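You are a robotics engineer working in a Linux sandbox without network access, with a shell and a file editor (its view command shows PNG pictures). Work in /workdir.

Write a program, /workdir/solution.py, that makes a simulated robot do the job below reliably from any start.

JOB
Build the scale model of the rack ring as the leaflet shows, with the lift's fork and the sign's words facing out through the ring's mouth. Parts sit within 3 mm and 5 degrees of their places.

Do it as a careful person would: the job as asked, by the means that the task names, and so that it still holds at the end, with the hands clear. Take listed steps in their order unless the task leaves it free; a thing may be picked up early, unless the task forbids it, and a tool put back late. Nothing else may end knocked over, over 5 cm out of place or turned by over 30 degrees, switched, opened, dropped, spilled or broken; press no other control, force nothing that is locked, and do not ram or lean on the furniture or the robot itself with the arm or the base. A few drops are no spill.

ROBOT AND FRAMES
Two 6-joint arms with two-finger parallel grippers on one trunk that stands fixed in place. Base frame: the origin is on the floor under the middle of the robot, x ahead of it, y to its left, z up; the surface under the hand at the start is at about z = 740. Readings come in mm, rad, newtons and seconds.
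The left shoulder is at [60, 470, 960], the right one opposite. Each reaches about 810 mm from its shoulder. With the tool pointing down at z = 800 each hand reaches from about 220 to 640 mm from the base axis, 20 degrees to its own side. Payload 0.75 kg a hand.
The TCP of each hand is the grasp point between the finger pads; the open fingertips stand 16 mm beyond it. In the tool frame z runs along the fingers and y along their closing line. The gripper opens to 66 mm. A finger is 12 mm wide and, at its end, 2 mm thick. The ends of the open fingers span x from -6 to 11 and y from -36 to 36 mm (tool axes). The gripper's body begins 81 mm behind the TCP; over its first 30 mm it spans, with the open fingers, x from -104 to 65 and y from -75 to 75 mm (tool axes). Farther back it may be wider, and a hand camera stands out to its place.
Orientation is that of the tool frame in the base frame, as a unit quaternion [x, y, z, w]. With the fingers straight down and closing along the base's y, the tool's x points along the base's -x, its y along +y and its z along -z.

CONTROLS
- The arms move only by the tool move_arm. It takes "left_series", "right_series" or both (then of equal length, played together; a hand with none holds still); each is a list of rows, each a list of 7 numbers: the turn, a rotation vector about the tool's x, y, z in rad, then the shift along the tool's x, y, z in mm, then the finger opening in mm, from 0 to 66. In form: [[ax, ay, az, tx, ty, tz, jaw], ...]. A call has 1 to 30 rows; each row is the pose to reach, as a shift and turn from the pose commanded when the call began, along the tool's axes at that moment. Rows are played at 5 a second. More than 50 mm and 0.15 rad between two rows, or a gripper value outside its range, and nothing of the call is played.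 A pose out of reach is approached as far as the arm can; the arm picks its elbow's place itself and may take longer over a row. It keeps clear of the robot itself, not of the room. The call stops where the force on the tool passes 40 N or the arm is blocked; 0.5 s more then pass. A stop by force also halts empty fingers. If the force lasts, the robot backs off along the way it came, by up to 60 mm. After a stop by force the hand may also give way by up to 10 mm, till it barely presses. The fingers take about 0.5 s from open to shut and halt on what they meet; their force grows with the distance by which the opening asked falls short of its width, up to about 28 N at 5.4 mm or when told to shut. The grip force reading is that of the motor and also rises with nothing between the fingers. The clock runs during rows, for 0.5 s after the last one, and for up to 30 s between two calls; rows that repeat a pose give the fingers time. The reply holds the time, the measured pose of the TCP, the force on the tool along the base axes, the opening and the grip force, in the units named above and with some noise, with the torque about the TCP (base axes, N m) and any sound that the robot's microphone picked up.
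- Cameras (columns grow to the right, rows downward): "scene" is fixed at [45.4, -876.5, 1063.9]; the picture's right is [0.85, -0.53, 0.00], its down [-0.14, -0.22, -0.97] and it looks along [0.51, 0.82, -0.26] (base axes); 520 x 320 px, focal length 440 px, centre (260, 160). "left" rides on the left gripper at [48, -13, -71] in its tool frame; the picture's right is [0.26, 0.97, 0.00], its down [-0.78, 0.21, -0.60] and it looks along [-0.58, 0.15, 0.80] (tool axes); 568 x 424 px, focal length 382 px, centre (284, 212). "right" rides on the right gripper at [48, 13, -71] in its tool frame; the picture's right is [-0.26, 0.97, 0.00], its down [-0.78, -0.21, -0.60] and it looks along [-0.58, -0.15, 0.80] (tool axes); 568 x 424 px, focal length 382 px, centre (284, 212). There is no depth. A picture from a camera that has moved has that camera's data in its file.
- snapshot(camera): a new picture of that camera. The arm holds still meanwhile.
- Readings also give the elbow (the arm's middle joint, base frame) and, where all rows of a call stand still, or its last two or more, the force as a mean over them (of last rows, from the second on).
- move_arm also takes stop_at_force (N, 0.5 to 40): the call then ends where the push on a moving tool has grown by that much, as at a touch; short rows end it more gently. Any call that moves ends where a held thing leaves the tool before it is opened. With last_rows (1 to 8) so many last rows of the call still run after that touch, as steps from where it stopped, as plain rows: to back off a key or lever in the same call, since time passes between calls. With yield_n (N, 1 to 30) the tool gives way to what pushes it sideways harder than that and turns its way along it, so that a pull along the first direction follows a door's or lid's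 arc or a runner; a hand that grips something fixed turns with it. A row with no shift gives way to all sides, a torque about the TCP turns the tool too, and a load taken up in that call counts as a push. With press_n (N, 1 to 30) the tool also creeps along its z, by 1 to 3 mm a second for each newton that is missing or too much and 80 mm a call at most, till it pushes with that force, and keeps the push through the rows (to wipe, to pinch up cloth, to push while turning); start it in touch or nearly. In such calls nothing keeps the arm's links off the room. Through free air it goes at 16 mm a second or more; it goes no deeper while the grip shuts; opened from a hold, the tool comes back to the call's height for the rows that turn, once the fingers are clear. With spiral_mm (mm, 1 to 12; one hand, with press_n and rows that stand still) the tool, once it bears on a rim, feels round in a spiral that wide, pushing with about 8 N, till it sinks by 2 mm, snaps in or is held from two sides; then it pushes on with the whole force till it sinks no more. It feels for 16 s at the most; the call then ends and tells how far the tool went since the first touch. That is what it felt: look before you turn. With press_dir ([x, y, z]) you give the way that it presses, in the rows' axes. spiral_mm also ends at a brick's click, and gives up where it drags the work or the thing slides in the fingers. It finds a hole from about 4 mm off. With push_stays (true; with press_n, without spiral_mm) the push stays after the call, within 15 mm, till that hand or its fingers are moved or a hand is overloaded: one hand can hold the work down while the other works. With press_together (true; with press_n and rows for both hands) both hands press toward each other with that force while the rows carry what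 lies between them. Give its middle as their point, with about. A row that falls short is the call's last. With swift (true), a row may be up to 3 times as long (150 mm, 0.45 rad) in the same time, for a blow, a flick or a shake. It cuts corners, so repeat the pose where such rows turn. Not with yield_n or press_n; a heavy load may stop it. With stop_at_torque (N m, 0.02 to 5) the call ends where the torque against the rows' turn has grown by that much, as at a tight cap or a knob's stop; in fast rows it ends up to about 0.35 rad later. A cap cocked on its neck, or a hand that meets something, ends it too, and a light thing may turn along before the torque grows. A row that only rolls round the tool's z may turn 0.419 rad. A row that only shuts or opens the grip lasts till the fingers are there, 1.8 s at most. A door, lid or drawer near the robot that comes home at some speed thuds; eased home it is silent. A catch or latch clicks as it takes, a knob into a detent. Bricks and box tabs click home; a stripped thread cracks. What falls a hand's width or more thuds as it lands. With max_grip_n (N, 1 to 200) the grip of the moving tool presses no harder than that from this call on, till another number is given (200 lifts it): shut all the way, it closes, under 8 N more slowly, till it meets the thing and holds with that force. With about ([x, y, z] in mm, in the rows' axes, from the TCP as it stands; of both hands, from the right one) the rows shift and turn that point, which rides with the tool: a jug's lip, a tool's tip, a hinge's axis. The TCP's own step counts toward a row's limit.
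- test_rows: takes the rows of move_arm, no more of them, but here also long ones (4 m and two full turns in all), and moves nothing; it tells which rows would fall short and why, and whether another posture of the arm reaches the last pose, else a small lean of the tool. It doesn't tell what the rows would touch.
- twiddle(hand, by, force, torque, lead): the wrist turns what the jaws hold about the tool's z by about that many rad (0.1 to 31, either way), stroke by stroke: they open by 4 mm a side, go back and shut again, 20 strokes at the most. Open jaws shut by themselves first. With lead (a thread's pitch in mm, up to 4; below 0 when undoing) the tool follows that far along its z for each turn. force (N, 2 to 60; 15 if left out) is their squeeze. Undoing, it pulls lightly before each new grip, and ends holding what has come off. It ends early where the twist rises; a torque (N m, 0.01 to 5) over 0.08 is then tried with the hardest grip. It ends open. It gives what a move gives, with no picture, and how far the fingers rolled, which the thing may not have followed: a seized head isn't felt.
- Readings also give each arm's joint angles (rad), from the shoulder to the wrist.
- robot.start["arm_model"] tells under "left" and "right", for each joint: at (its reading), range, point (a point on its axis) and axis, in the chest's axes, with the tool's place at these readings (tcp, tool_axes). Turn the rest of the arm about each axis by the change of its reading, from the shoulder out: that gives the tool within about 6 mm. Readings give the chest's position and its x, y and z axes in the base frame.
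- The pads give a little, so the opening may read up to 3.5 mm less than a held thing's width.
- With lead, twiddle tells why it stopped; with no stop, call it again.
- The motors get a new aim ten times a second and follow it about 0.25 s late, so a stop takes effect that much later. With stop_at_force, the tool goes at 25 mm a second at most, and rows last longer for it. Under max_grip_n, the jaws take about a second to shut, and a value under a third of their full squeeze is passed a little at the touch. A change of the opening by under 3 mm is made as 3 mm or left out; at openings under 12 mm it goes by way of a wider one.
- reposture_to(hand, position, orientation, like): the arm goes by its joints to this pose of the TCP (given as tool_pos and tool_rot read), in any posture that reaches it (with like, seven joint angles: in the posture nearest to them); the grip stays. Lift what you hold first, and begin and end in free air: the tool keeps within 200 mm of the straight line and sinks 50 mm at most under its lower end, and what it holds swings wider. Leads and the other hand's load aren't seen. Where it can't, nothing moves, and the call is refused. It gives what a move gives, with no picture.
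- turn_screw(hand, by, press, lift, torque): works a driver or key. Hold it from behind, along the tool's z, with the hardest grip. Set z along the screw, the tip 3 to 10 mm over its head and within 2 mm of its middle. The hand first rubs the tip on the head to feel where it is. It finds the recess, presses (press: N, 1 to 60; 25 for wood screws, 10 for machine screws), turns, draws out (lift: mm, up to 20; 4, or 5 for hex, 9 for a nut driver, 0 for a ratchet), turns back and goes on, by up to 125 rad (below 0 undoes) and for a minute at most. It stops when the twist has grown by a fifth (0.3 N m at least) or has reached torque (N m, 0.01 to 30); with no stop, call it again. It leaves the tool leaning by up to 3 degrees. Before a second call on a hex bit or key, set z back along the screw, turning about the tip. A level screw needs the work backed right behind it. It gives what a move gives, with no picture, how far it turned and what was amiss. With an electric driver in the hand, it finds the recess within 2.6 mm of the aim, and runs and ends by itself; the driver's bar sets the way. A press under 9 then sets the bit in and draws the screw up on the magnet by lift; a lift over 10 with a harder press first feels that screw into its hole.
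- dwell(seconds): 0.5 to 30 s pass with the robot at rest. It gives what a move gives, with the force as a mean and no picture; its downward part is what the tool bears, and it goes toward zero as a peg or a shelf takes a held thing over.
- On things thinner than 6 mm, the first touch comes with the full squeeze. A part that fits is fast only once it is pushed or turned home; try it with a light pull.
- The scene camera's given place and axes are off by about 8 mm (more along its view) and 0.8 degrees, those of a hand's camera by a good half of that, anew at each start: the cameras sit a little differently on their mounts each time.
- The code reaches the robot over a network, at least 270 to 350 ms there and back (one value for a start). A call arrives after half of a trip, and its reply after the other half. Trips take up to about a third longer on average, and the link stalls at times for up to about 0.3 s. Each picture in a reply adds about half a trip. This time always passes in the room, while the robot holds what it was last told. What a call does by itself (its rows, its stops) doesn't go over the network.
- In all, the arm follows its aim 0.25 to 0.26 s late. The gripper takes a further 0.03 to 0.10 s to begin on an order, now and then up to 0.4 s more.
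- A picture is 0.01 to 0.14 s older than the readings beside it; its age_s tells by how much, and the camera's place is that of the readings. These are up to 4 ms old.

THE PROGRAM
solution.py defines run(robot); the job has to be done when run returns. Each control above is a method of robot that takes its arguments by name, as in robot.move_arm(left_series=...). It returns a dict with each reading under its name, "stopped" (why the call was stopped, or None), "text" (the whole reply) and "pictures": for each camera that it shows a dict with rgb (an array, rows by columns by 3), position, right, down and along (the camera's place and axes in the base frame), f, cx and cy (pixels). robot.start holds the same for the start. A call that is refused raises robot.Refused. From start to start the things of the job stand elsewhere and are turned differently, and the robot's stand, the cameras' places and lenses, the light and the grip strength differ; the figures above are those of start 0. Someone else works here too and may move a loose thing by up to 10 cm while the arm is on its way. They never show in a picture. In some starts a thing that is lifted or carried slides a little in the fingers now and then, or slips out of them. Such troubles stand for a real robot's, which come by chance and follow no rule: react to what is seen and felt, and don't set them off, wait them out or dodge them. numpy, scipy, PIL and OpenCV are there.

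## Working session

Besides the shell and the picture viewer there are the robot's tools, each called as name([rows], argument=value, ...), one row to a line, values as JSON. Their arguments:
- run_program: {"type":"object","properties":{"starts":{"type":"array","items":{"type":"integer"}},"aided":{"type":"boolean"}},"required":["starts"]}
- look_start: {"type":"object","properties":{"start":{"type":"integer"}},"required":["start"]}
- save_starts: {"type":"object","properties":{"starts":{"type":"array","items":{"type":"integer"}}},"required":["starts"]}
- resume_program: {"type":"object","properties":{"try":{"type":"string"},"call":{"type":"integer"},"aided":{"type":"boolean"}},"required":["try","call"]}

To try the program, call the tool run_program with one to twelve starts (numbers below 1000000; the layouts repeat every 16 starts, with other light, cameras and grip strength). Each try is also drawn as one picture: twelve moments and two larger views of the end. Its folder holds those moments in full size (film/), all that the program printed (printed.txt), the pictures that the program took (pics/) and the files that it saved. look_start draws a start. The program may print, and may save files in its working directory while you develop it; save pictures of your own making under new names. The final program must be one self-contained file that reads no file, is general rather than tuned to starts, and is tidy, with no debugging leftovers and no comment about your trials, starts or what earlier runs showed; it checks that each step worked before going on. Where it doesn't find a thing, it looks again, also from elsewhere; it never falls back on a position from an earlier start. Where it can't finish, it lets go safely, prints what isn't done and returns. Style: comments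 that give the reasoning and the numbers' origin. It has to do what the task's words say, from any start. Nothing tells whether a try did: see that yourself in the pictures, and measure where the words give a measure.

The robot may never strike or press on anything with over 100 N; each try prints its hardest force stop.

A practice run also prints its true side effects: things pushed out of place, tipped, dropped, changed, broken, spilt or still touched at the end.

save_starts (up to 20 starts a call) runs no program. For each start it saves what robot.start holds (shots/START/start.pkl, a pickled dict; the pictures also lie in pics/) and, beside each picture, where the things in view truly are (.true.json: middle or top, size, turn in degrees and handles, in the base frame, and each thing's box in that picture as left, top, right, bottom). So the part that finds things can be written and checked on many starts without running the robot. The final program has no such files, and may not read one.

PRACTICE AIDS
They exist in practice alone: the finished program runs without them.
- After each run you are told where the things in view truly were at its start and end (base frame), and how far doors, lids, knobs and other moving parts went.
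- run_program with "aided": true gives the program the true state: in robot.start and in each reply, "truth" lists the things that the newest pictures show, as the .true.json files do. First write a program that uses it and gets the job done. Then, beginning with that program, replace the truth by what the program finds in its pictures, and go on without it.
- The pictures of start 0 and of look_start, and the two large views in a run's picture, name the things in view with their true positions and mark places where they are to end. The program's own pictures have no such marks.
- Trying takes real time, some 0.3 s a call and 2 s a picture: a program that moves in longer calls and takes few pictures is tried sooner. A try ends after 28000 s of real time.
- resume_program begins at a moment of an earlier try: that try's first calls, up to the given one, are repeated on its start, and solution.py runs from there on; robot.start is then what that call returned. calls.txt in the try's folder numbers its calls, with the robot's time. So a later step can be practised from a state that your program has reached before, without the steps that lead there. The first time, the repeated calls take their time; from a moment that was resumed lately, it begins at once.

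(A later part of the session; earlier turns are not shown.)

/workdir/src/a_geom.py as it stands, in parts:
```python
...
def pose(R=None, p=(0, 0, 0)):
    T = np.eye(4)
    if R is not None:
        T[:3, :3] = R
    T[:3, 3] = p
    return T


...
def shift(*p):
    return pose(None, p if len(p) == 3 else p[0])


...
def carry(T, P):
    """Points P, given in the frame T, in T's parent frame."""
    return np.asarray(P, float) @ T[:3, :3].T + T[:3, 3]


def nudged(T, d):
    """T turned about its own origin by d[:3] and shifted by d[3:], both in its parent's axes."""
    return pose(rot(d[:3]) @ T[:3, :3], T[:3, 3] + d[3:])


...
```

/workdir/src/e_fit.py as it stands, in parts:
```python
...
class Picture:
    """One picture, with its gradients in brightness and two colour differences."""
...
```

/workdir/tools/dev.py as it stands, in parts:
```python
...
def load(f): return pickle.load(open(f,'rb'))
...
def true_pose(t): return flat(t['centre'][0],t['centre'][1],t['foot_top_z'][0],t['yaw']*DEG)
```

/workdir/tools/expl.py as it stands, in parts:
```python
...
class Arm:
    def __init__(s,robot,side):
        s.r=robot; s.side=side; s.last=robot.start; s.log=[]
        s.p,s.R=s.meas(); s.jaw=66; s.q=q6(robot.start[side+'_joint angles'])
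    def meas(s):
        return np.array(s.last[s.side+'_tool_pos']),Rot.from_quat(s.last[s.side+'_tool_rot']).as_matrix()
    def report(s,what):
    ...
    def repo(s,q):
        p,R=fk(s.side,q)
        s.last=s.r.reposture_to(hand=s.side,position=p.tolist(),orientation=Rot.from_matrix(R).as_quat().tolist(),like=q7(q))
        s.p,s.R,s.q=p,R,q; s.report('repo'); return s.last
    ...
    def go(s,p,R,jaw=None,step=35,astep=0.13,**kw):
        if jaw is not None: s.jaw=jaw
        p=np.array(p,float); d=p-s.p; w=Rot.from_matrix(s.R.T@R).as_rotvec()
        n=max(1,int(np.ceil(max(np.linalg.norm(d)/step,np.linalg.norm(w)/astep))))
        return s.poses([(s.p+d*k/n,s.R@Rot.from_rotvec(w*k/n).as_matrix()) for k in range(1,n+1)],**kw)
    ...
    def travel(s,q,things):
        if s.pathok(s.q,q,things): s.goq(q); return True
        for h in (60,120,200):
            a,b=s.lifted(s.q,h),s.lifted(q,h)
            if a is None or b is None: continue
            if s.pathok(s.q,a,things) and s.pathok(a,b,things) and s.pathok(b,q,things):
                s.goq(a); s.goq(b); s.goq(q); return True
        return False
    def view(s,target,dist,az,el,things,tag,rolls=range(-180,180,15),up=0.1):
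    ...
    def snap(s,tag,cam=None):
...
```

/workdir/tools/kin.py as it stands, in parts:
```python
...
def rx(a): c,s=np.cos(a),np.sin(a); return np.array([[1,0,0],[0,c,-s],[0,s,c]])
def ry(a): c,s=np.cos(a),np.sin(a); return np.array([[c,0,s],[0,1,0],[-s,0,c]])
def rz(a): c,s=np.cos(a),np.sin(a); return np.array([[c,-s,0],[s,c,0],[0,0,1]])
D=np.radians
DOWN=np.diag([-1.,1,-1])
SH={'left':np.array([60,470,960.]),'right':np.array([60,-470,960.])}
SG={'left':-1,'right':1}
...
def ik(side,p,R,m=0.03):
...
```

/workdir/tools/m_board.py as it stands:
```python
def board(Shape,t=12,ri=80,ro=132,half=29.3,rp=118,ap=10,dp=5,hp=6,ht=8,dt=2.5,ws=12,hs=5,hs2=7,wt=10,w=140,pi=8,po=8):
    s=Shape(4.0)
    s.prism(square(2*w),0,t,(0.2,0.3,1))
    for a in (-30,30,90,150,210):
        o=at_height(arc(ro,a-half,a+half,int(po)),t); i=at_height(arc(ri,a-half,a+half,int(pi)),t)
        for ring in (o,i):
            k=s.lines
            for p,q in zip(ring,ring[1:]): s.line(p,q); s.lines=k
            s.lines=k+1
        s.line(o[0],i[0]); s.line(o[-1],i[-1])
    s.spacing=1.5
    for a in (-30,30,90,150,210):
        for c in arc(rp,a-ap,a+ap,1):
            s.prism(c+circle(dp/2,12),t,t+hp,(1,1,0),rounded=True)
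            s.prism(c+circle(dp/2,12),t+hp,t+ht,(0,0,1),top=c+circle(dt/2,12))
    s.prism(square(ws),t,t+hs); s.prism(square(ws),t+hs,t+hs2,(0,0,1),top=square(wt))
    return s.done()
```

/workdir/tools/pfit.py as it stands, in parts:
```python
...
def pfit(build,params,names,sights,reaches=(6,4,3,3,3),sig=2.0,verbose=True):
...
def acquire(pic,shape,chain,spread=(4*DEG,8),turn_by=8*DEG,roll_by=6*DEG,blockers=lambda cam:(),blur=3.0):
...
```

View /workdir/view/a.png

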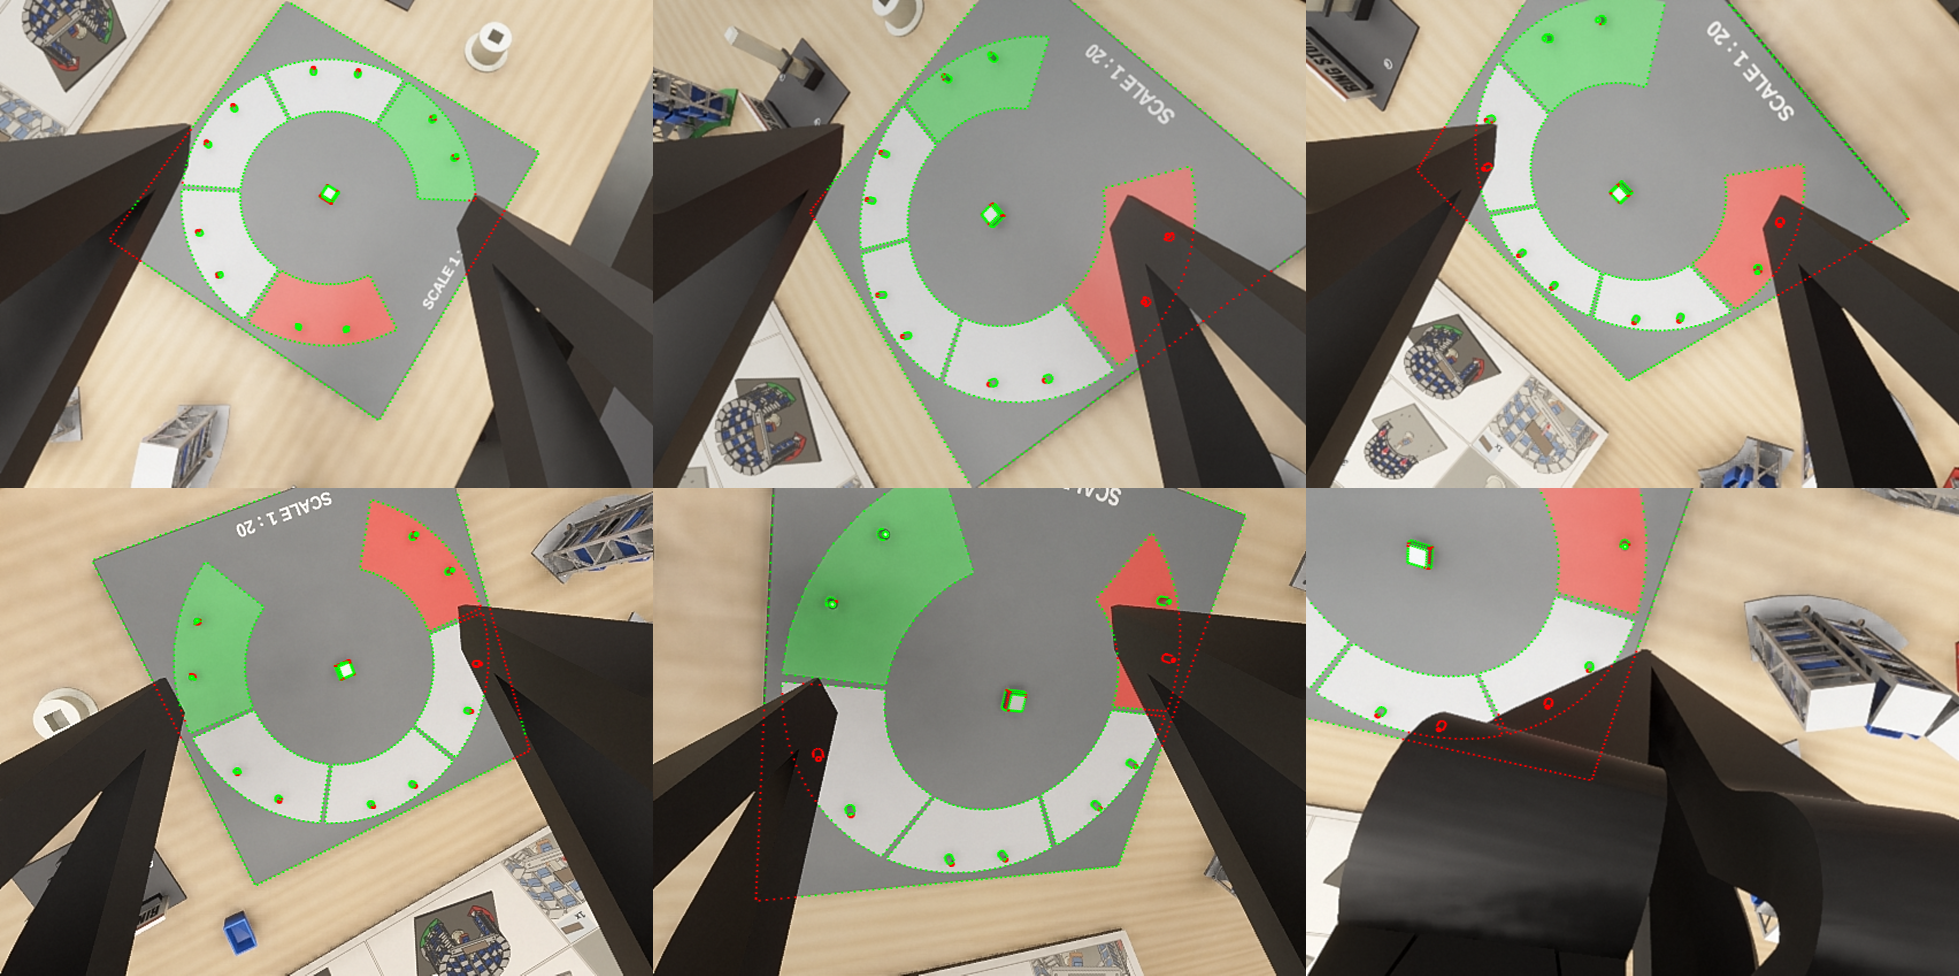

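```bash
cd /workdir; cat tools/kin.py tools/expl.py > solution.py; cat >> solution.py <<'E'
def run(robot):
    arms={'left':Arm(robot,'left'),'right':Arm(robot,'right')}
    th=robot.start['truth']; T={t['name']:t for t in th}
    th=th+[dict(name='leaflet',centre=[760,0,873],size=[700,193,265],yaw=-90)]
    b=np.array(T['model board']['centre']); rng=np.random.default_rng(1)
    park=lambda a:a.repo(ik(a.side,np.array([300,-450*SG[a.side],1080.]),DOWN)[0])
    for a in arms.values(): park(a)
    for a in arms.values():
        n=0; g=-SG[a.side]
        for k in range(200):
            close=n>=22
            az=g*rng.uniform(60,190); el=rng.uniform(25,88); d=rng.uniform(180,380); off=rng.uniform(-60,60,2)
            if close:
                d=150; off=[0,0] if n%2 else rz(D(T['model board']['yaw']))[:2,:2]@[-118*g,0]; el=rng.uniform(30,70)
            ro=rng.integers(-180,180)
            if a.view(b+[off[0],off[1],0],d,az,el,th,'cal',rolls=[ro]) is not None: n+=1
            if n>=28: break
        if a.side=='left':
            R=rz(D(-45))@ry(D(-30))@rz(D(150))@DOWN; p=b+[20,10,110]
            q=[q for q in ik(a.side,p,R) if q[4]>0][0]
            print(a.travel(q,th)); a.snap('step')
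            for ax in range(3):
                for st in [1]*8+[-1]*14+[1]*6:
                    a.go(a.p+np.eye(3)[ax]*st*1.0,a.R); a.snap('step')
            for jaw in (66,55,45,35,25,15,8,0):
                a.go(a.p,a.R,jaw); a.go(a.p,a.R,jaw); a.snap(f'jaw{jaw}')
            a.jaw=66
        a.go(a.p+[-20,g*20,100],a.R); park(a)
E
```

```text
(no output)
```

run_program(starts=[6], aided=true)

```text
start 6: the program ran to its end; ended at 525 s after 331 calls; force stops 2, the hardest at 53 N; side effects: none; picture: runs/006_start6/film.png
truly, at the start (base frame, mm): model board middle [416.0, 24.0, 750.0], turned -94.0 degrees; red footed rack section middle [365.0, 425.0, 800.0], turned -22.0 degrees; rack section middle [275.0, 298.0, 794.0], turned 146.0 degrees; rack section middle [412.0, 287.0, 794.0], turned 90.0 degrees; rack section middle [559.0, 307.0, 794.0], turned 8.0 degrees; green footed rack section middle [600.0, -355.0, 800.0], turned 149.0 degrees; model pedestal middle [354.0, -180.0, 753.0], turned -91.0 degrees; model lift mast middle [457.0, -230.0, 788.0], turned -90.0 degrees; model lift fork middle [328.0, -447.0, 749.0], turned 146.0 degrees; model bin middle [580.0, -157.0, 748.0], turned 84.0 degrees; model tie beam middle [430.0, -383.0, 744.0], turned 116.0 degrees; model sign middle [519.0, -230.0, 760.0], turned -90.0 degrees
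truly, at the end (base frame, mm): model board middle [419.0, 20.0, 750.0], turned -92.0 degrees; red footed rack section middle [365.0, 425.0, 800.0], turned -22.0 degrees; rack section middle [275.0, 298.0, 794.0], turned 146.0 degrees; rack section middle [412.0, 287.0, 794.0], turned 90.0 degrees; rack section middle [559.0, 307.0, 794.0], turned 8.0 degrees; green footed rack section middle [600.0, -355.0, 800.0], turned 149.0 degrees; model pedestal middle [330.0, -172.0, 753.0], turned -74.0 degrees; model lift mast middle [457.0, -230.0, 788.0], turned -90.0 degrees; model lift fork middle [328.0, -447.0, 749.0], turned 146.0 degrees; model bin middle [580.0, -157.0, 748.0], turned 84.0 degrees; model tie beam middle [430.0, -383.0, 744.0], turned 116.0 degrees; model sign middle [519.0, -230.0, 760.0], turned -90.0 degrees
-37.4  34.9 -25.2] [15.32  3.58 -5.47] None F [-8.5, 8.4, 18.1] q [0.946, 0.529, 0.0, 1.963, -0.962, 0.145, -0.744] w 64.0 491.9
no view cal -88.27344736819987 69.94235562606816
no view cal -98.55844209096836 61.965427640235134
no view cal -175.8465473585063 47.449276691976365
right go [409.9  -2.9 807.6] err [-35.9 -83.1 -24.4] [ 14.44   9.   -12.08] stopped in row 2 (right hand): the force on the tool passed its limit at 40 N (the readings are from after the stop); the commanded pose is now the measured one F [1.5, 3.4, -0.4] q [0.935, 0.539, 0.0, 1.937, -0.878, 0.164, -0.855] w 65.8 493.8
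right go [409.9  -2.9 867.6] err [-31.5 -97.  -31.4] [ 14.13   9.43 -12.19] None F [1.8, 4.2, -3.6] q [0.902, 0.389, 0.0, 1.958, -0.414, 0.26, -1.353] w 66.0 496.0
right go [364.3 -94.8 856.8] err [-54.4 -81.7 -41.7] [ 14.32   9.5  -11.8 ] None F [3.3, 2.1, -1.6] q [0.833, 0.234, 0.0, 2.255, 0.241, 0.269, 0.866] w 66.0 501.3
right go [364.3 -94.8 796.8] err [-59.7 -71.6 -27.2] [ 14.68   9.4  -12.35] stopped in row 3 (right hand): the force on the tool passed its limit at 53 N (the readings are from after the stop); the commanded pose is now the measured one F [-1.5, -3.0, 6.5] q [0.869, 0.382, 0.0, 2.253, 0.414, 0.119, 0.731] w 66.0 502.9
no view cal -107.06208753484628 44.325325049504585
right go [364.3 -94.8 856.8] err [-52.1 -86.2 -30.9] [ 14.57   9.37 -11.78] None F [3.2, 2.1, -2.4] q [0.819, 0.197, 0.0, 2.26, 0.234, 0.298, 0.86] w 66.0 505.1
right go [392.3   6.  866.5] err [ -28.  -105.5  -12.7] [ 14.68   9.21 -13.16] None F [-1.6, -4.0, 0.8] q [1.077, 0.412, 0.0, 1.859, -0.841, 0.674, -0.695] w 66.0 510.3
right go [392.3   6.  806.5] err [-33.9 -87.1  -9. ] [ 14.52   9.21 -12.44] None F [-1.0, -3.0, 1.5] q [1.11, 0.571, 0.0, 1.817, -0.962, 0.614, -0.529] w 66.0 511.8
right go [ 397.  -109.   811.1] err [-63.9 -79.  -41.5] [ 14.32   9.67 -11.98] None F [2.5, 1.5, -1.5] q [0.768, 0.499, 0.0, 1.923, 0.099, 0.728, -0.822] w 66.0 515.3
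no view cal -164.56002451767557 64.54406985019202
right go [396.8  16.2 810.4] err [-38.6 -87.3  -7.4] [ 14.58   9.27 -11.41] None F [-3.3, -2.9, 2.3] q [0.721, 0.574, 0.0, 1.831, 1.122, 0.613, 0.468] w 66.0 520.5
right go [376.8  -3.8 910.4] err [ -25.5 -108.4  -17.8] [ 14.53   9.57 -11.6 ] None F [3.2, 3.6, -2.1] q [0.651, 0.298, 0.0, 1.927, 0.918, 0.754, 0.675] w 66.0 522.8
right repo [ 300. -450. 1080.] err [-1.1  2.4 -8.8] [ 0.23  1.83 -0.11] None F [-0.9, 0.1, -2.3] q [0.087, -0.372, 0.0, 1.909, 0.007, 1.635, 0.089] w 66.0 524.9
```

```bash
cd /workdir; grep -v "no view" runs/006_start6/printed.txt | grep -n -B4 -m1 "stopped in row" | cut -c1-330
cat > tools/calfit.py <<'E'
exec(open('/workdir/tools/dev.py').read()); exec(open('/workdir/tools/pfit.py').read()); exec(open('/workdir/tools/m_board.py').read())
sh=board(Shape,ri=80.06,ro=132.5,half=29.08,rp=119.6); out=[]; last=None
for f in sorted(glob.glob(sys.argv[1]+'/v_*.pkl')):
    d=load(f); p=Picture(d); t=[t for t in d['truth'] if t['name']=='model board']
    if not t: continue
    B=Var(true_pose(t[0]))
    s=acquire(p,sh,[B]); 
    out.append(dict(f=f,tag=d['tag'],side=d['side'],C=s.camera[0].T,cov=s.camera[0].cov,given=p.given,q=s.q,read=d['read'],cmd=d['cmd'],B=B.T))
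pickle.dump(out,open(sys.argv[2],'wb'))
E
mkdir -p data; python3 tools/calfit.py runs/006_start6 data/cal6.pkl; python3 - <<'E'
exec(open('/workdir/tools/dev.py').read())
for o in load('data/cal6.pkl'):
    if o['tag'].startswith('cal'):
        s=o['side']; Tr=pose(Rotation.from_quat(o['read'][s+'_tool_rot']).as_matrix(),o['read'][s+'_tool_pos'])
        Tt=o['C']@inv(o['given'])@Tr; g=gap(Tt,Tr); sc=np.repeat([1/DEG,1],3)
        print(s[0],'%4.0f %.2f'%o['q'],'world',g*sc,'tool',np.r_[g[:3]@Tr[:3,:3],g[3:]@Tr[:3,:3]]*sc,np.array(o['read'][s+'_joint angles'])[[0,1,3,4,5,6]])
E
```

```text
160-right go [397.8 -36.4 960.7] err [ -0.7 -41.6 -41.7] [10.94  4.42 -8.99] None F [-5.0, -2.8, 0.1] q [0.621, 0.504, 0.0, 1.477, 0.752, 1.107, 1.011] w 66.0 480.6
161-right go [341.2 -36.3 927.7] err [  2.8 -28.  -33.1] [ 10.91   4.72 -10.28] None F [-5.9, -4.7, -0.1] q [0.766, 0.658, 0.0, 1.229, 0.504, 1.443, 0.225] w 66.0 484.1
162-right go [290.5   1.  831.3] err [  7.    1.8 -20.1] [11.15  4.29 -9.78] None F [0.8, 0.7, 1.7] q [1.25, 0.682, 0.0, 1.463, -0.524, 0.871, 0.824] w 66.0 487.6
163-right go [ 403.2 -120.1  808. ] err [-37.4  34.9 -25.2] [15.32  3.58 -5.47] None F [-8.5, 8.4, 18.1] q [0.946, 0.529, 0.0, 1.963, -0.962, 0.145, -0.744] w 64.0 491.9
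164:right go [409.9  -2.9 807.6] err [-35.9 -83.1 -24.4] [ 14.44   9.   -12.08] stopped in row 2 (right hand): the force on the tool passed its limit at 40 N (the readings are from after the stop); the commanded pose is now the measured one F [1.5, 3.4, -0.4] q [0.935, 0.539, 0.0, 1.937, -0.878, 0.164, -0.855] w 65.8 493.8
l  693 0.69 world [ 1.08 -1.12  1.49  5.94 10.76  6.7 ] tool [ 1.69  1.29  0.38  9.29 -9.87  3.49] [ 1.61  0.5   1.9  -1.23  1.35 -0.71]
l  611 0.69 world [ 1.26  1.7  -0.39  0.21  7.23  3.68] tool [ 0.84  1.98  0.12  5.09  3.77 -5.07] [ 0.93  0.06  1.98  0.08  0.89 -0.13]
l  547 0.78 world [ 1.63 -0.24  1.43  7.5  11.83  1.52] tool [ 0.62  2.07 -0.24 14.02  1.27 -0.55] [ 0.93  0.42  1.95 -0.93  0.32 -0.34]
l  458 0.71 world [0.8  0.71 0.37 6.81 8.3  3.25] tool [  0.42  -1.04  -0.08   2.52 -10.86  -1.2 ] [ 1.06  0.35  1.65 -0.46  0.79 -2.38]
l  659 0.72 world [ 0.68  1.95 -1.04  0.46  4.52  5.36] tool [-1.    2.07  0.25 -0.34  2.33 -6.62] [1.02 0.13 1.71 0.28 1.05 1.04]
l  728 0.74 world [-1.73  1.   -1.58  5.74  3.47  8.61] tool [-1.4   2.08  0.47  3.7  -5.17 -8.87] [0.43 0.54 1.36 1.01 1.23 1.3 ]
l  690 0.65 world [ 0.38 -1.07  1.31  9.65  8.97  6.78] tool [  1.73   0.15  -0.01   3.03 -14.32   2.32] [ 1.3   0.52  1.8  -1.55  0.81 -1.44]
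l  501 0.62 world [-0.12  1.97 -1.39  1.79  2.7   7.14] tool [-0.73  2.25  0.5   0.22 -0.34 -7.83] [0.75 0.87 0.93 0.49 1.29 0.88]
l  713 0.71 world [-0.81  1.21 -1.01  5.81  3.54  3.83] tool [-1.72 -0.42 -0.11  4.06 -5.46 -3.83] [0.59 0.48 1.42 0.58 0.74 2.61]
l  623 0.78 world [ 0.84  1.54 -0.61  1.98  7.34  4.68] tool [ 1.65 -0.08  0.85  7.95 -1.72 -3.68] [ 0.8   0.88  0.47 -0.16  1.77 -1.32]
l  708 0.75 world [ 1.01 -1.02  1.39  6.2  10.01  6.95] tool [  1.84   0.67   0.42   6.5  -11.52   3.42] [ 1.62  0.55  1.81 -1.26  1.36 -1.01]
l  713 0.75 world [ 0.66  1.19 -0.32  4.84  5.05  2.7 ] tool [-1.19 -0.74  0.   -3.1  -6.35 -2.51] [ 1.03  0.34  1.46 -0.16  0.73  2.8 ]
l  549 0.66 world [ 0.95  1.43 -0.39  1.73  6.94  4.33] tool [ 1.63  0.62  0.24  6.66  0.38 -5.05] [ 0.8   0.7   1.27  0.08  1.09 -1.02]
l  595 0.73 world [ 1.24  1.93 -0.23  0.31  5.56  5.87] tool [ 1.19  1.81  0.79  6.23  3.11 -4.12] [ 0.94  0.83  0.81 -0.19  1.7  -0.24]
l  495 0.69 world [-0.18  1.72 -1.69  1.83  5.05  8.04] tool [ 0.75  2.14  0.84  2.53  0.33 -9.33] [0.6  1.05 0.64 0.57 1.6  0.07]
l  696 0.75 world [ 1.45  0.75  0.7   3.56 10.3   2.26] tool [ 1.5   0.95 -0.1  10.84 -2.   -1.57] [ 0.92  0.13  1.97 -0.41  0.73 -0.98]
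l  596 0.73 world [0.68 1.06 0.07 3.62 7.83 1.3 ] tool [ 1.2  -0.29 -0.26  7.77 -2.6  -3.  ] [ 0.74  0.3   1.98  0.2   0.38 -1.87]
l  571 0.65 world [ 0.76  2.03 -0.76  0.32  4.27  4.95] tool [-0.02  2.29  0.18  0.92  2.72 -5.88] [0.89 0.68 1.34 0.24 0.97 0.43]
l  688 0.76 world [-0.48  1.76 -1.55  3.73  5.36  9.4 ] tool [  1.39   1.61   1.09   3.89  -0.39 -10.76] [ 0.46  0.69  1.04  0.5   1.86 -0.4 ]
l  500 0.62 world [-0.95  1.77 -1.26  3.87  1.6   7.65] tool [-1.4   1.9   0.31  1.17 -3.39 -7.95] [0.63 0.5  1.5  0.67 1.07 1.3 ]
l  471 0.67 world [1.21 1.03 0.12 3.66 8.27 4.21] tool [ 1.54 -0.25  0.31  8.4  -4.86 -2.31] [ 1.    0.75  1.1  -0.31  1.22 -1.49]
l  584 0.83 world [-2.01  0.71 -1.29  5.86  3.44 10.84] tool [  1.1    2.11   0.74   0.66  -7.8  -10.12] [ 0.13  0.23  2.01  1.    1.44 -0.07]
l  376 0.68 world [ 0.26  2.05 -1.01  3.23  4.32  9.07] tool [ 1.5   1.49  0.9   5.36  0.43 -9.07] [ 0.6   1.05  0.79  0.23  1.79 -0.57]
l  368 0.52 world [1.   0.04 0.92 8.1  9.99 2.37] tool [  1.32   0.05  -0.32   8.25 -10.11  -0.88] [ 0.95  0.63  1.66 -0.62  0.4  -1.74]
l  372 0.70 world [ 0.31  2.03 -0.76  1.8   3.84  7.89] tool [ 1.38  1.61  0.57  3.69  1.17 -8.08] [ 0.62  0.81  1.21  0.22  1.41 -0.43]
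l  374 0.54 world [ 0.39  2.21 -0.92  1.07  3.32  6.56] tool [ 0.26  2.36  0.46  1.34  1.95 -7.04] [0.8  0.91 1.01 0.29 1.29 0.36]
l  324 0.66 world [1.39 1.22 0.16 3.03 7.59 5.03] tool [ 1.78  0.46  0.23  8.86 -1.66 -3.29] [ 0.8   0.65  1.54 -0.26  0.99 -1.23]
l  339 0.58 world [ 1.02 -0.77  1.34  9.53 10.97  4.33] tool [ 1.45  1.13 -0.24 12.07 -9.14  0.91] [ 1.06  0.65  1.72 -1.16  0.54 -0.98]
r  427 0.76 world [ -2.5   -2.97   6.12 -15.72  10.55  -4.43] tool [  0.61  -2.87  -6.63 -18.87  -3.76   2.78] [0.75 0.39 2.26 2.71 0.5  1.44]
r  679 0.64 world [-2.92 -4.34  4.51 -5.53  4.62 -6.11] tool [ 0.47 -2.67 -6.35 -1.42 -5.82  7.3 ] [0.75 0.52 1.49 0.94 0.69 1.71]
r  546 0.58 world [-2.19 -4.23  3.63 -3.93  4.92 -9.42] tool [ 3.17 -3.11 -4.01 -2.2  -1.52 11.01] [0.71 0.89 0.91 0.85 1.36 0.94]
r  672 0.75 world [-2.63 -4.03  2.19  2.02  5.44 -4.84] tool [-0.11 -4.01 -3.46  0.13  3.84  6.51] [0.8  0.92 0.44 0.47 1.51 1.74]
r  536 0.81 world [-2.55 -3.03  4.23 -7.57 14.59  9.39] tool [  4.57   1.49  -3.24  -2.61 -12.5  -13.97] [ 1.41  0.91  1.16 -1.16  1.46 -0.54]
r  606 0.65 world [-2.5  -3.56  5.22 -7.47  1.03 -4.26] tool [ 0.57  3.36 -5.88  0.18  6.91  5.21] [ 0.65  0.6   1.51  0.55  0.93 -1.38]
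r  692 0.61 world [-2.13 -4.04  5.43 -5.17  4.9  -3.41] tool [ 2.38 -1.46 -6.53  5.12  0.27  6.  ] [0.86 0.35 1.84 0.74 0.69 0.71]
r  612 0.79 world [-2.8  -4.25  5.01 -6.32  4.6  -4.27] tool [ 2.56 -0.78 -6.63  6.12 -2.09  6.12] [0.74 0.15 1.97 0.92 0.67 0.51]
r  370 0.64 world [-2.82 -3.72  5.7  -9.5   8.36 -1.73] tool [  1.26  -0.72  -7.22   1.55 -12.2    3.46] [0.86 0.54 1.84 1.92 0.18 0.99]
r  643 0.65 world [-2.3  -3.79  4.57 -3.21  2.79 -3.  ] tool [ 4.09  1.12 -4.75  0.04  2.95  4.29] [ 0.79  0.61  1.29  0.38  1.24 -0.24]
r  488 0.58 world [ -2.5   -4.24   5.38 -10.99   7.99  -3.57] tool [  2.15  -0.55  -6.95   7.   -10.2    6.66] [0.86 0.64 1.68 1.66 0.4  0.59]
r  519 0.80 world [ -2.2   -2.67   6.25 -11.15  16.24   2.01] tool [  1.59  -2.68  -6.43 -18.21   5.27  -5.73] [ 1.24  0.42  2.16 -1.53  0.62  0.86]
r  671 0.73 world [ -2.39  -3.04   4.85 -14.26   3.87  -8.03] tool [  5.2    0.46  -3.35   4.3  -12.94   9.85] [ 0.26  0.58  1.86  1.36  1.4  -0.03]
r  698 0.68 world [-2.9  -3.15  4.51 -1.38  1.36  1.79] tool [ 1.69  3.49 -4.86 -1.75  0.38 -1.94] [ 0.81  0.66  1.18 -0.09  1.21 -1.22]
r  682 0.81 world [ -2.5   -3.36   5.53 -17.54   9.46  -3.38] tool [  3.67   2.05  -5.53  14.25 -13.13   5.76] [ 0.59  0.3   2.35  2.2   0.89 -0.48]
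r  589 0.66 world [-2.57 -3.47  5.1  -5.44  2.13 -3.28] tool [ 3.08  2.15 -5.52  1.39  4.79  4.47] [ 0.69  0.72  1.34  0.39  1.02 -0.61]
r  419 0.79 world [ -1.87  -2.11   6.18 -18.32  13.9   -3.62] tool [  3.22  -3.3   -4.99 -17.88 -14.8    1.77] [0.68 0.53 2.45 2.86 1.02 0.79]
r  460 0.66 world [-2.38 -3.93  5.14 -6.09  3.29 -6.1 ] tool [ 2.23 -2.59 -5.98  1.43 -4.95  7.66] [0.73 0.59 1.58 0.94 0.83 1.04]
r  580 0.67 world [-2.58 -4.09  5.18 -6.19  5.78 -1.68] tool [ 2.49 -0.32 -6.62  4.98  5.77  4.07] [0.84 0.47 1.65 0.52 0.65 0.22]
r  547 0.65 world [-2.72 -3.75  4.55 -3.52  2.03 -6.9 ] tool [ 2.6  -3.07 -5.09 -0.52 -3.09  7.37] [0.62 0.5  1.48 0.75 1.11 1.01]
r  661 0.63 world [-1.91 -3.65  4.33 -2.6   2.23 -5.46] tool [ 4.56 -0.79 -3.79 -0.46  0.56  6.4 ] [0.77 0.66 1.23 0.5  1.44 0.23]
r  531 0.67 world [-2.06 -3.54  5.34 -3.62 12.78  4.32] tool [ 1.88 -2.66 -5.89 -7.61 10.7  -4.77] [ 1.25  0.68  1.46 -0.52  0.87  0.82]
r  395 0.62 world [ -2.08  -2.91   7.13 -10.81   8.27  -0.15] tool [  1.04  -0.69  -7.87 -13.4   -1.98  -1.25] [ 0.95  0.53  1.96 -0.96  0.14 -0.74]
r  440 0.22 world [-1.49 -1.36  5.22 -6.88  2.46  1.94] tool [ 0.45 -1.05 -5.48 -6.64 -0.28 -3.6 ] [ 0.94  0.54  1.94 -0.88  0.16 -0.85]
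r  294 0.28 world [ 4.61 -1.46  7.43 -3.44  7.43 -2.31] tool [-5.69  2.45 -6.34  5.65  5.09  3.82] [0.87 0.38 2.25 0.41 0.12 0.73]
r  470 0.56 world [-2.35 -2.8   6.78 -6.24 11.01  3.49] tool [  2.94   0.32  -7.11 -10.18  -6.17  -5.54] [ 1.11  0.57  1.82 -0.96  0.61 -0.53]
r  216 0.67 world [-2.25 -2.27  7.09 -3.18  2.45  0.88] tool [ 2.1   2.5  -7.06 -2.3   3.36 -0.6 ] [ 0.77  0.5   1.92  0.1   0.73 -0.82]
r  333 0.55 world [-1.84 -3.49  6.54 -8.77  3.82 -4.05] tool [ 2.69 -0.37 -7.14  6.74 -5.01  6.11] [0.72 0.57 1.83 1.12 0.61 0.47]
```

```bash
cd /workdir; grep -v "no view" runs/006_start6/printed.txt | sed -n 153,159p | cut -c1-250
cat > tools/errfit.py <<'E'
exec(open('/workdir/tools/dev.py').read())
from scipy.optimize import least_squares
sys.path.insert(0,'/workdir/tools'); import kin
def frames(side,q):
    g=kin.SG[side]; R=kin.rz(g*q[0]); o=kin.SH[side]; ax=[g*Z,R[:,1]]; pts=[o,o]
    R=R@kin.ry(q[1]); o=o+R@[59.55,0,300]; ax.append(R[:,1]); pts.append(o)
    R=R@kin.ry(q[2]-np.pi/2); o=o+R[:,0]*300; ax.append(g*R[:,0]); pts.append(o)
    R=R@kin.rx(g*q[3]); ax.append(R[:,1]); pts.append(o)
    R=R@kin.ry(q[4]); ax.append(g*R[:,0]); pts.append(o)
    R=R@kin.rx(g*q[5])
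    return np.array(ax),np.array(pts),pose(R@kin.T0,o+R[:,0]*199.7)
def grav(side,q):
    ax,pts,T=frames(side,q)
    ms=[(0.8,(pts[1]*0.3+pts[2]*0.7),1),(0.32,pts[2]+0.35*(pts[3]-pts[2]),2),(0.41,pts[2]+0.8*(pts[3]-pts[2]),3),(0.12,carry(T,[0,0,-155]),4),(0.6,carry(T,[-12,0,-95]),5)]
    return np.array([sum(m*9.81*np.cross(c-pts[j],-Z)@ax[j] for m,c,k in ms if k>=j)/1000 for j in range(6)])
def qof(o):
    s=o['side']; Tr=pose(Rotation.from_quat(o['read'][s+'_tool_rot']).as_matrix(),o['read'][s+'_tool_pos'])
    return np.array(o['read'][s+'_joint angles'])[[0,1,3,4,5,6]]
E
python3 - <<'E'
exec(open('/workdir/tools/errfit.py').read())
D=load('data/cal6.pkl'); sc=np.repeat([1/DEG,1],3)
for side in ('left','right'):
    os_=[o for o in D if o['side']==side and o['tag'].startswith('cal')][:28 if side=='left' else 23]
    M=[inv(frames(side,qof(o))[2])@o['given'] for o in os_]; M0=M[0]
    print('given mount spread',np.std([gap(m,M0)*sc for m in M],0), M0[:3,3])
    G=[grav(side,qof(o)) for o in os_]
    for name,use in (('off+mount',[0,1]),('+base',[0,1,2]),('+grav',[0,1,2,3]),('+backlash',[0,1,2,3,4]),('+scale',[0,1,2,3,5]),('all',[0,1,2,3,4,5])):
        def res(x,raw=False):
            p=np.zeros((6,6)); p[use]=x.reshape(-1,6); r=[]
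            for o,g in zip(os_,G):
                q=qof(o); T=frames(side,q+p[0]*DEG+p[3]*g*DEG+p[4]*np.tanh(g/0.05)*DEG+p[5]*(q-[.8,.5,1.5,0,1,0])*DEG)[2]@nudged(M0,p[1]/sc)
                T=nudged(o['B'],p[2]/sc)@inv(o['B'])@T
                Tc=shift(0,0,0)
                e=gap(o['C']@shift(0,0,87),T@shift(0,0,87))*sc
                r.append(e)
            r=np.array(r)
            return r if raw else np.r_[(r/[.15,.15,.15,.6,.6,.6]).ravel(),x/5]
        x=least_squares(res,np.zeros(6*len(use))).x
        print(side,name,'rms',np.sqrt((res(x,True)**2).mean(0))); print(x.reshape(-1,6))
E
```

```text
right go [ 415.4 -142.2  959.2] err [-19.9 -38.5 -59.8] [10.89  4.9  -9.1 ] None F [-3.9, -1.2, 1.1] q [0.262, 0.576, 0.0, 1.859, 1.363, 1.403, -0.031] w 66.0 441.1
right go [447.7 -50.3 931.5] err [ -2.4 -43.7 -48.6] [11.11  4.99 -9.98] None F [-4.7, -5.9, 0.0] q [0.805, 0.658, 0.0, 1.182, -0.093, 1.211, -1.22] w 66.0 447.3
right go [ 353.2 -100.6  947. ] err [ -8.5 -26.6 -51.2] [10.82  4.54 -8.95] None F [2.9, 2.5, -3.3] q [0.592, 0.304, 0.0, 2.346, 2.196, 0.887, -0.482] w 66.0 454.5
right go [432.4 -58.6 861.2] err [ -6.9 -27.6 -45. ] [11.22  4.86 -9.85] None F [-5.4, -3.9, 0.7] q [0.688, 0.723, 0.0, 1.337, 0.386, 1.019, -0.614] w 66.0 459.7
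right go [ 381.8 -149.4  873.4] err [-16.8 -15.2 -58.1] [11.21  4.05 -9.31] None F [2.1, 0.8, -2.1] q [0.675, 0.529, 0.0, 2.45, 2.857, 1.018, 0.789] w 66.0 468.5
right go [366.9  -4.  888.3] err [  5.4 -25.8 -29.7] [10.89  4.72 -9.7 ] None F [-2.9, -4.5, 1.2] q [0.733, 0.59, 0.0, 1.58, 0.935, 0.826, 1.044] w 66.0 473.3
right go [358.1 -12.7 907.2] err [  6.7 -26.1 -38.4] [ 10.26   5.2  -10.2 ] None F [4.9, 3.7, -2.4] q [0.841, 0.473, 0.0, 1.651, 0.515, 0.653, 0.22] w 66.0 477.0
given mount spread [0.06 0.07 0.08 0.73 0.64 0.5 ] [ 47.35 -13.29 -71.14]
left off+mount rms [0.23 0.34 0.26 1.18 1.46 0.56]
[[-0.88  0.4  -0.76  1.1   1.88 -0.65]
 [-0.42  0.67  0.93  2.25 -0.96 -3.78]]
left +base rms [0.09 0.08 0.06 0.33 0.29 0.36]
[[-0.78  0.16 -0.16  0.97  1.7  -0.26]
 [-0.1   0.59  0.56  2.63 -1.1  -4.08]
 [-0.14 -0.05 -0.79  1.85 -2.13  0.99]]
left +grav rms [0.08 0.08 0.06 0.34 0.3  0.33]
[[-0.78 -0.15  0.04  0.96  1.76 -0.27]
 [-0.11  0.56  0.55  2.67 -1.09 -4.39]
 [ 0.02  0.08 -0.79  1.5  -1.67 -1.69]
 [-0.    0.01 -0.06 -0.28 -0.19 -0.17]]
left +backlash rms [0.08 0.08 0.06 0.33 0.29 0.34]
[[-0.78 -0.07  0.02  0.97  1.76 -0.28]
 [-0.12  0.56  0.55  2.66 -1.08 -4.39]
 [ 0.03  0.08 -0.79  1.46 -1.63 -1.75]
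 [ 0.    0.01 -0.06 -0.1  -0.32  0.8 ]
 [ 0.   -0.07  0.02 -0.06  0.03 -0.07]]
left +scale rms [0.08 0.08 0.07 0.26 0.23 0.32]
[[-0.8  -0.4  -0.02  0.98  1.8  -0.26]
 [-0.11  0.56  0.56  2.43 -1.04 -3.51]
 [-0.01  0.05 -0.79  1.55 -1.73 -0.82]
 [ 0.    0.04 -0.04 -0.01 -0.12 -0.2 ]
 [ 0.16 -0.01  0.16  0.05  0.06  0.  ]]
left all rms [0.08 0.07 0.07 0.25 0.22 0.32]
[[-0.8  -0.18 -0.02  0.99  1.81 -0.26]
 [-0.11  0.56  0.56  2.4  -1.03 -3.41]
 [-0.01  0.04 -0.8   1.59 -1.78 -0.67]
 [-0.    0.04 -0.03  0.18 -0.2   0.45]
 [-0.   -0.18 -0.02 -0.07  0.01 -0.05]
 [ 0.19  0.02  0.16  0.02  0.05  0.  ]]
given mount spread [0.07 0.07 0.11 0.37 0.39 0.32] [ 48.39  12.02 -70.78]
right off+mount rms [0.3  0.2  0.26 0.81 0.87 0.46]
[[ 1.55  0.17 -0.35 -4.28 -0.29  0.09]
 [-0.03 -0.17 -2.05 -0.35  2.45  0.15]]
right +base rms [0.09 0.11 0.13 0.29 0.45 0.35]
[[ 1.43  0.03 -0.11 -4.21 -0.19 -0.35]
 [ 0.15 -0.21 -2.18  0.26  2.24 -1.64]
 [-0.07  0.06 -0.54  0.89  2.35 -1.5 ]]
right +grav rms [0.08 0.1  0.13 0.29 0.39 0.36]
[[ 1.44 -0.26  0.12 -4.2  -0.14 -0.36]
 [ 0.15 -0.23 -2.17  0.2   2.2  -1.49]
 [-0.26  0.19 -0.54  0.37  1.48 -3.84]
 [-0.    0.01 -0.09 -0.16 -0.14  0.41]]
right +backlash rms [0.08 0.09 0.13 0.28 0.41 0.37]
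[[ 1.44 -0.14  0.06 -4.23 -0.13 -0.36]
 [ 0.14 -0.22 -2.18  0.23  2.21 -1.56]
 [-0.27  0.2  -0.54  0.44  1.55 -4.03]
 [ 0.    0.01 -0.08  0.15 -0.04 -1.64]
 [-0.   -0.14  0.06 -0.12 -0.04  0.11]]
right +scale rms [0.08 0.09 0.12 0.3  0.36 0.34]
[[ 1.41 -0.59  0.42 -4.19 -0.09 -0.35]
 [ 0.15 -0.23 -2.19 -0.06  2.16 -0.59]
 [-0.22  0.15 -0.51  0.75  1.96 -3.53]
 [-0.    0.03 -0.13  0.11 -0.08  0.6 ]
 [ 0.24  0.02  0.06  0.04  0.04  0.04]]
right all rms [0.08 0.08 0.12 0.29 0.37 0.34]
[[ 1.41 -0.31  0.2  -4.19 -0.08 -0.34]
 [ 0.15 -0.23 -2.19 -0.05  2.18 -0.63]
 [-0.21  0.14 -0.51  0.82  2.04 -3.36]
 [-0.    0.04 -0.12  0.13  0.05 -1.35]
 [ 0.   -0.31  0.2   0.   -0.04  0.13]
 [ 0.23 -0.01  0.07  0.04  0.04  0.04]]
```

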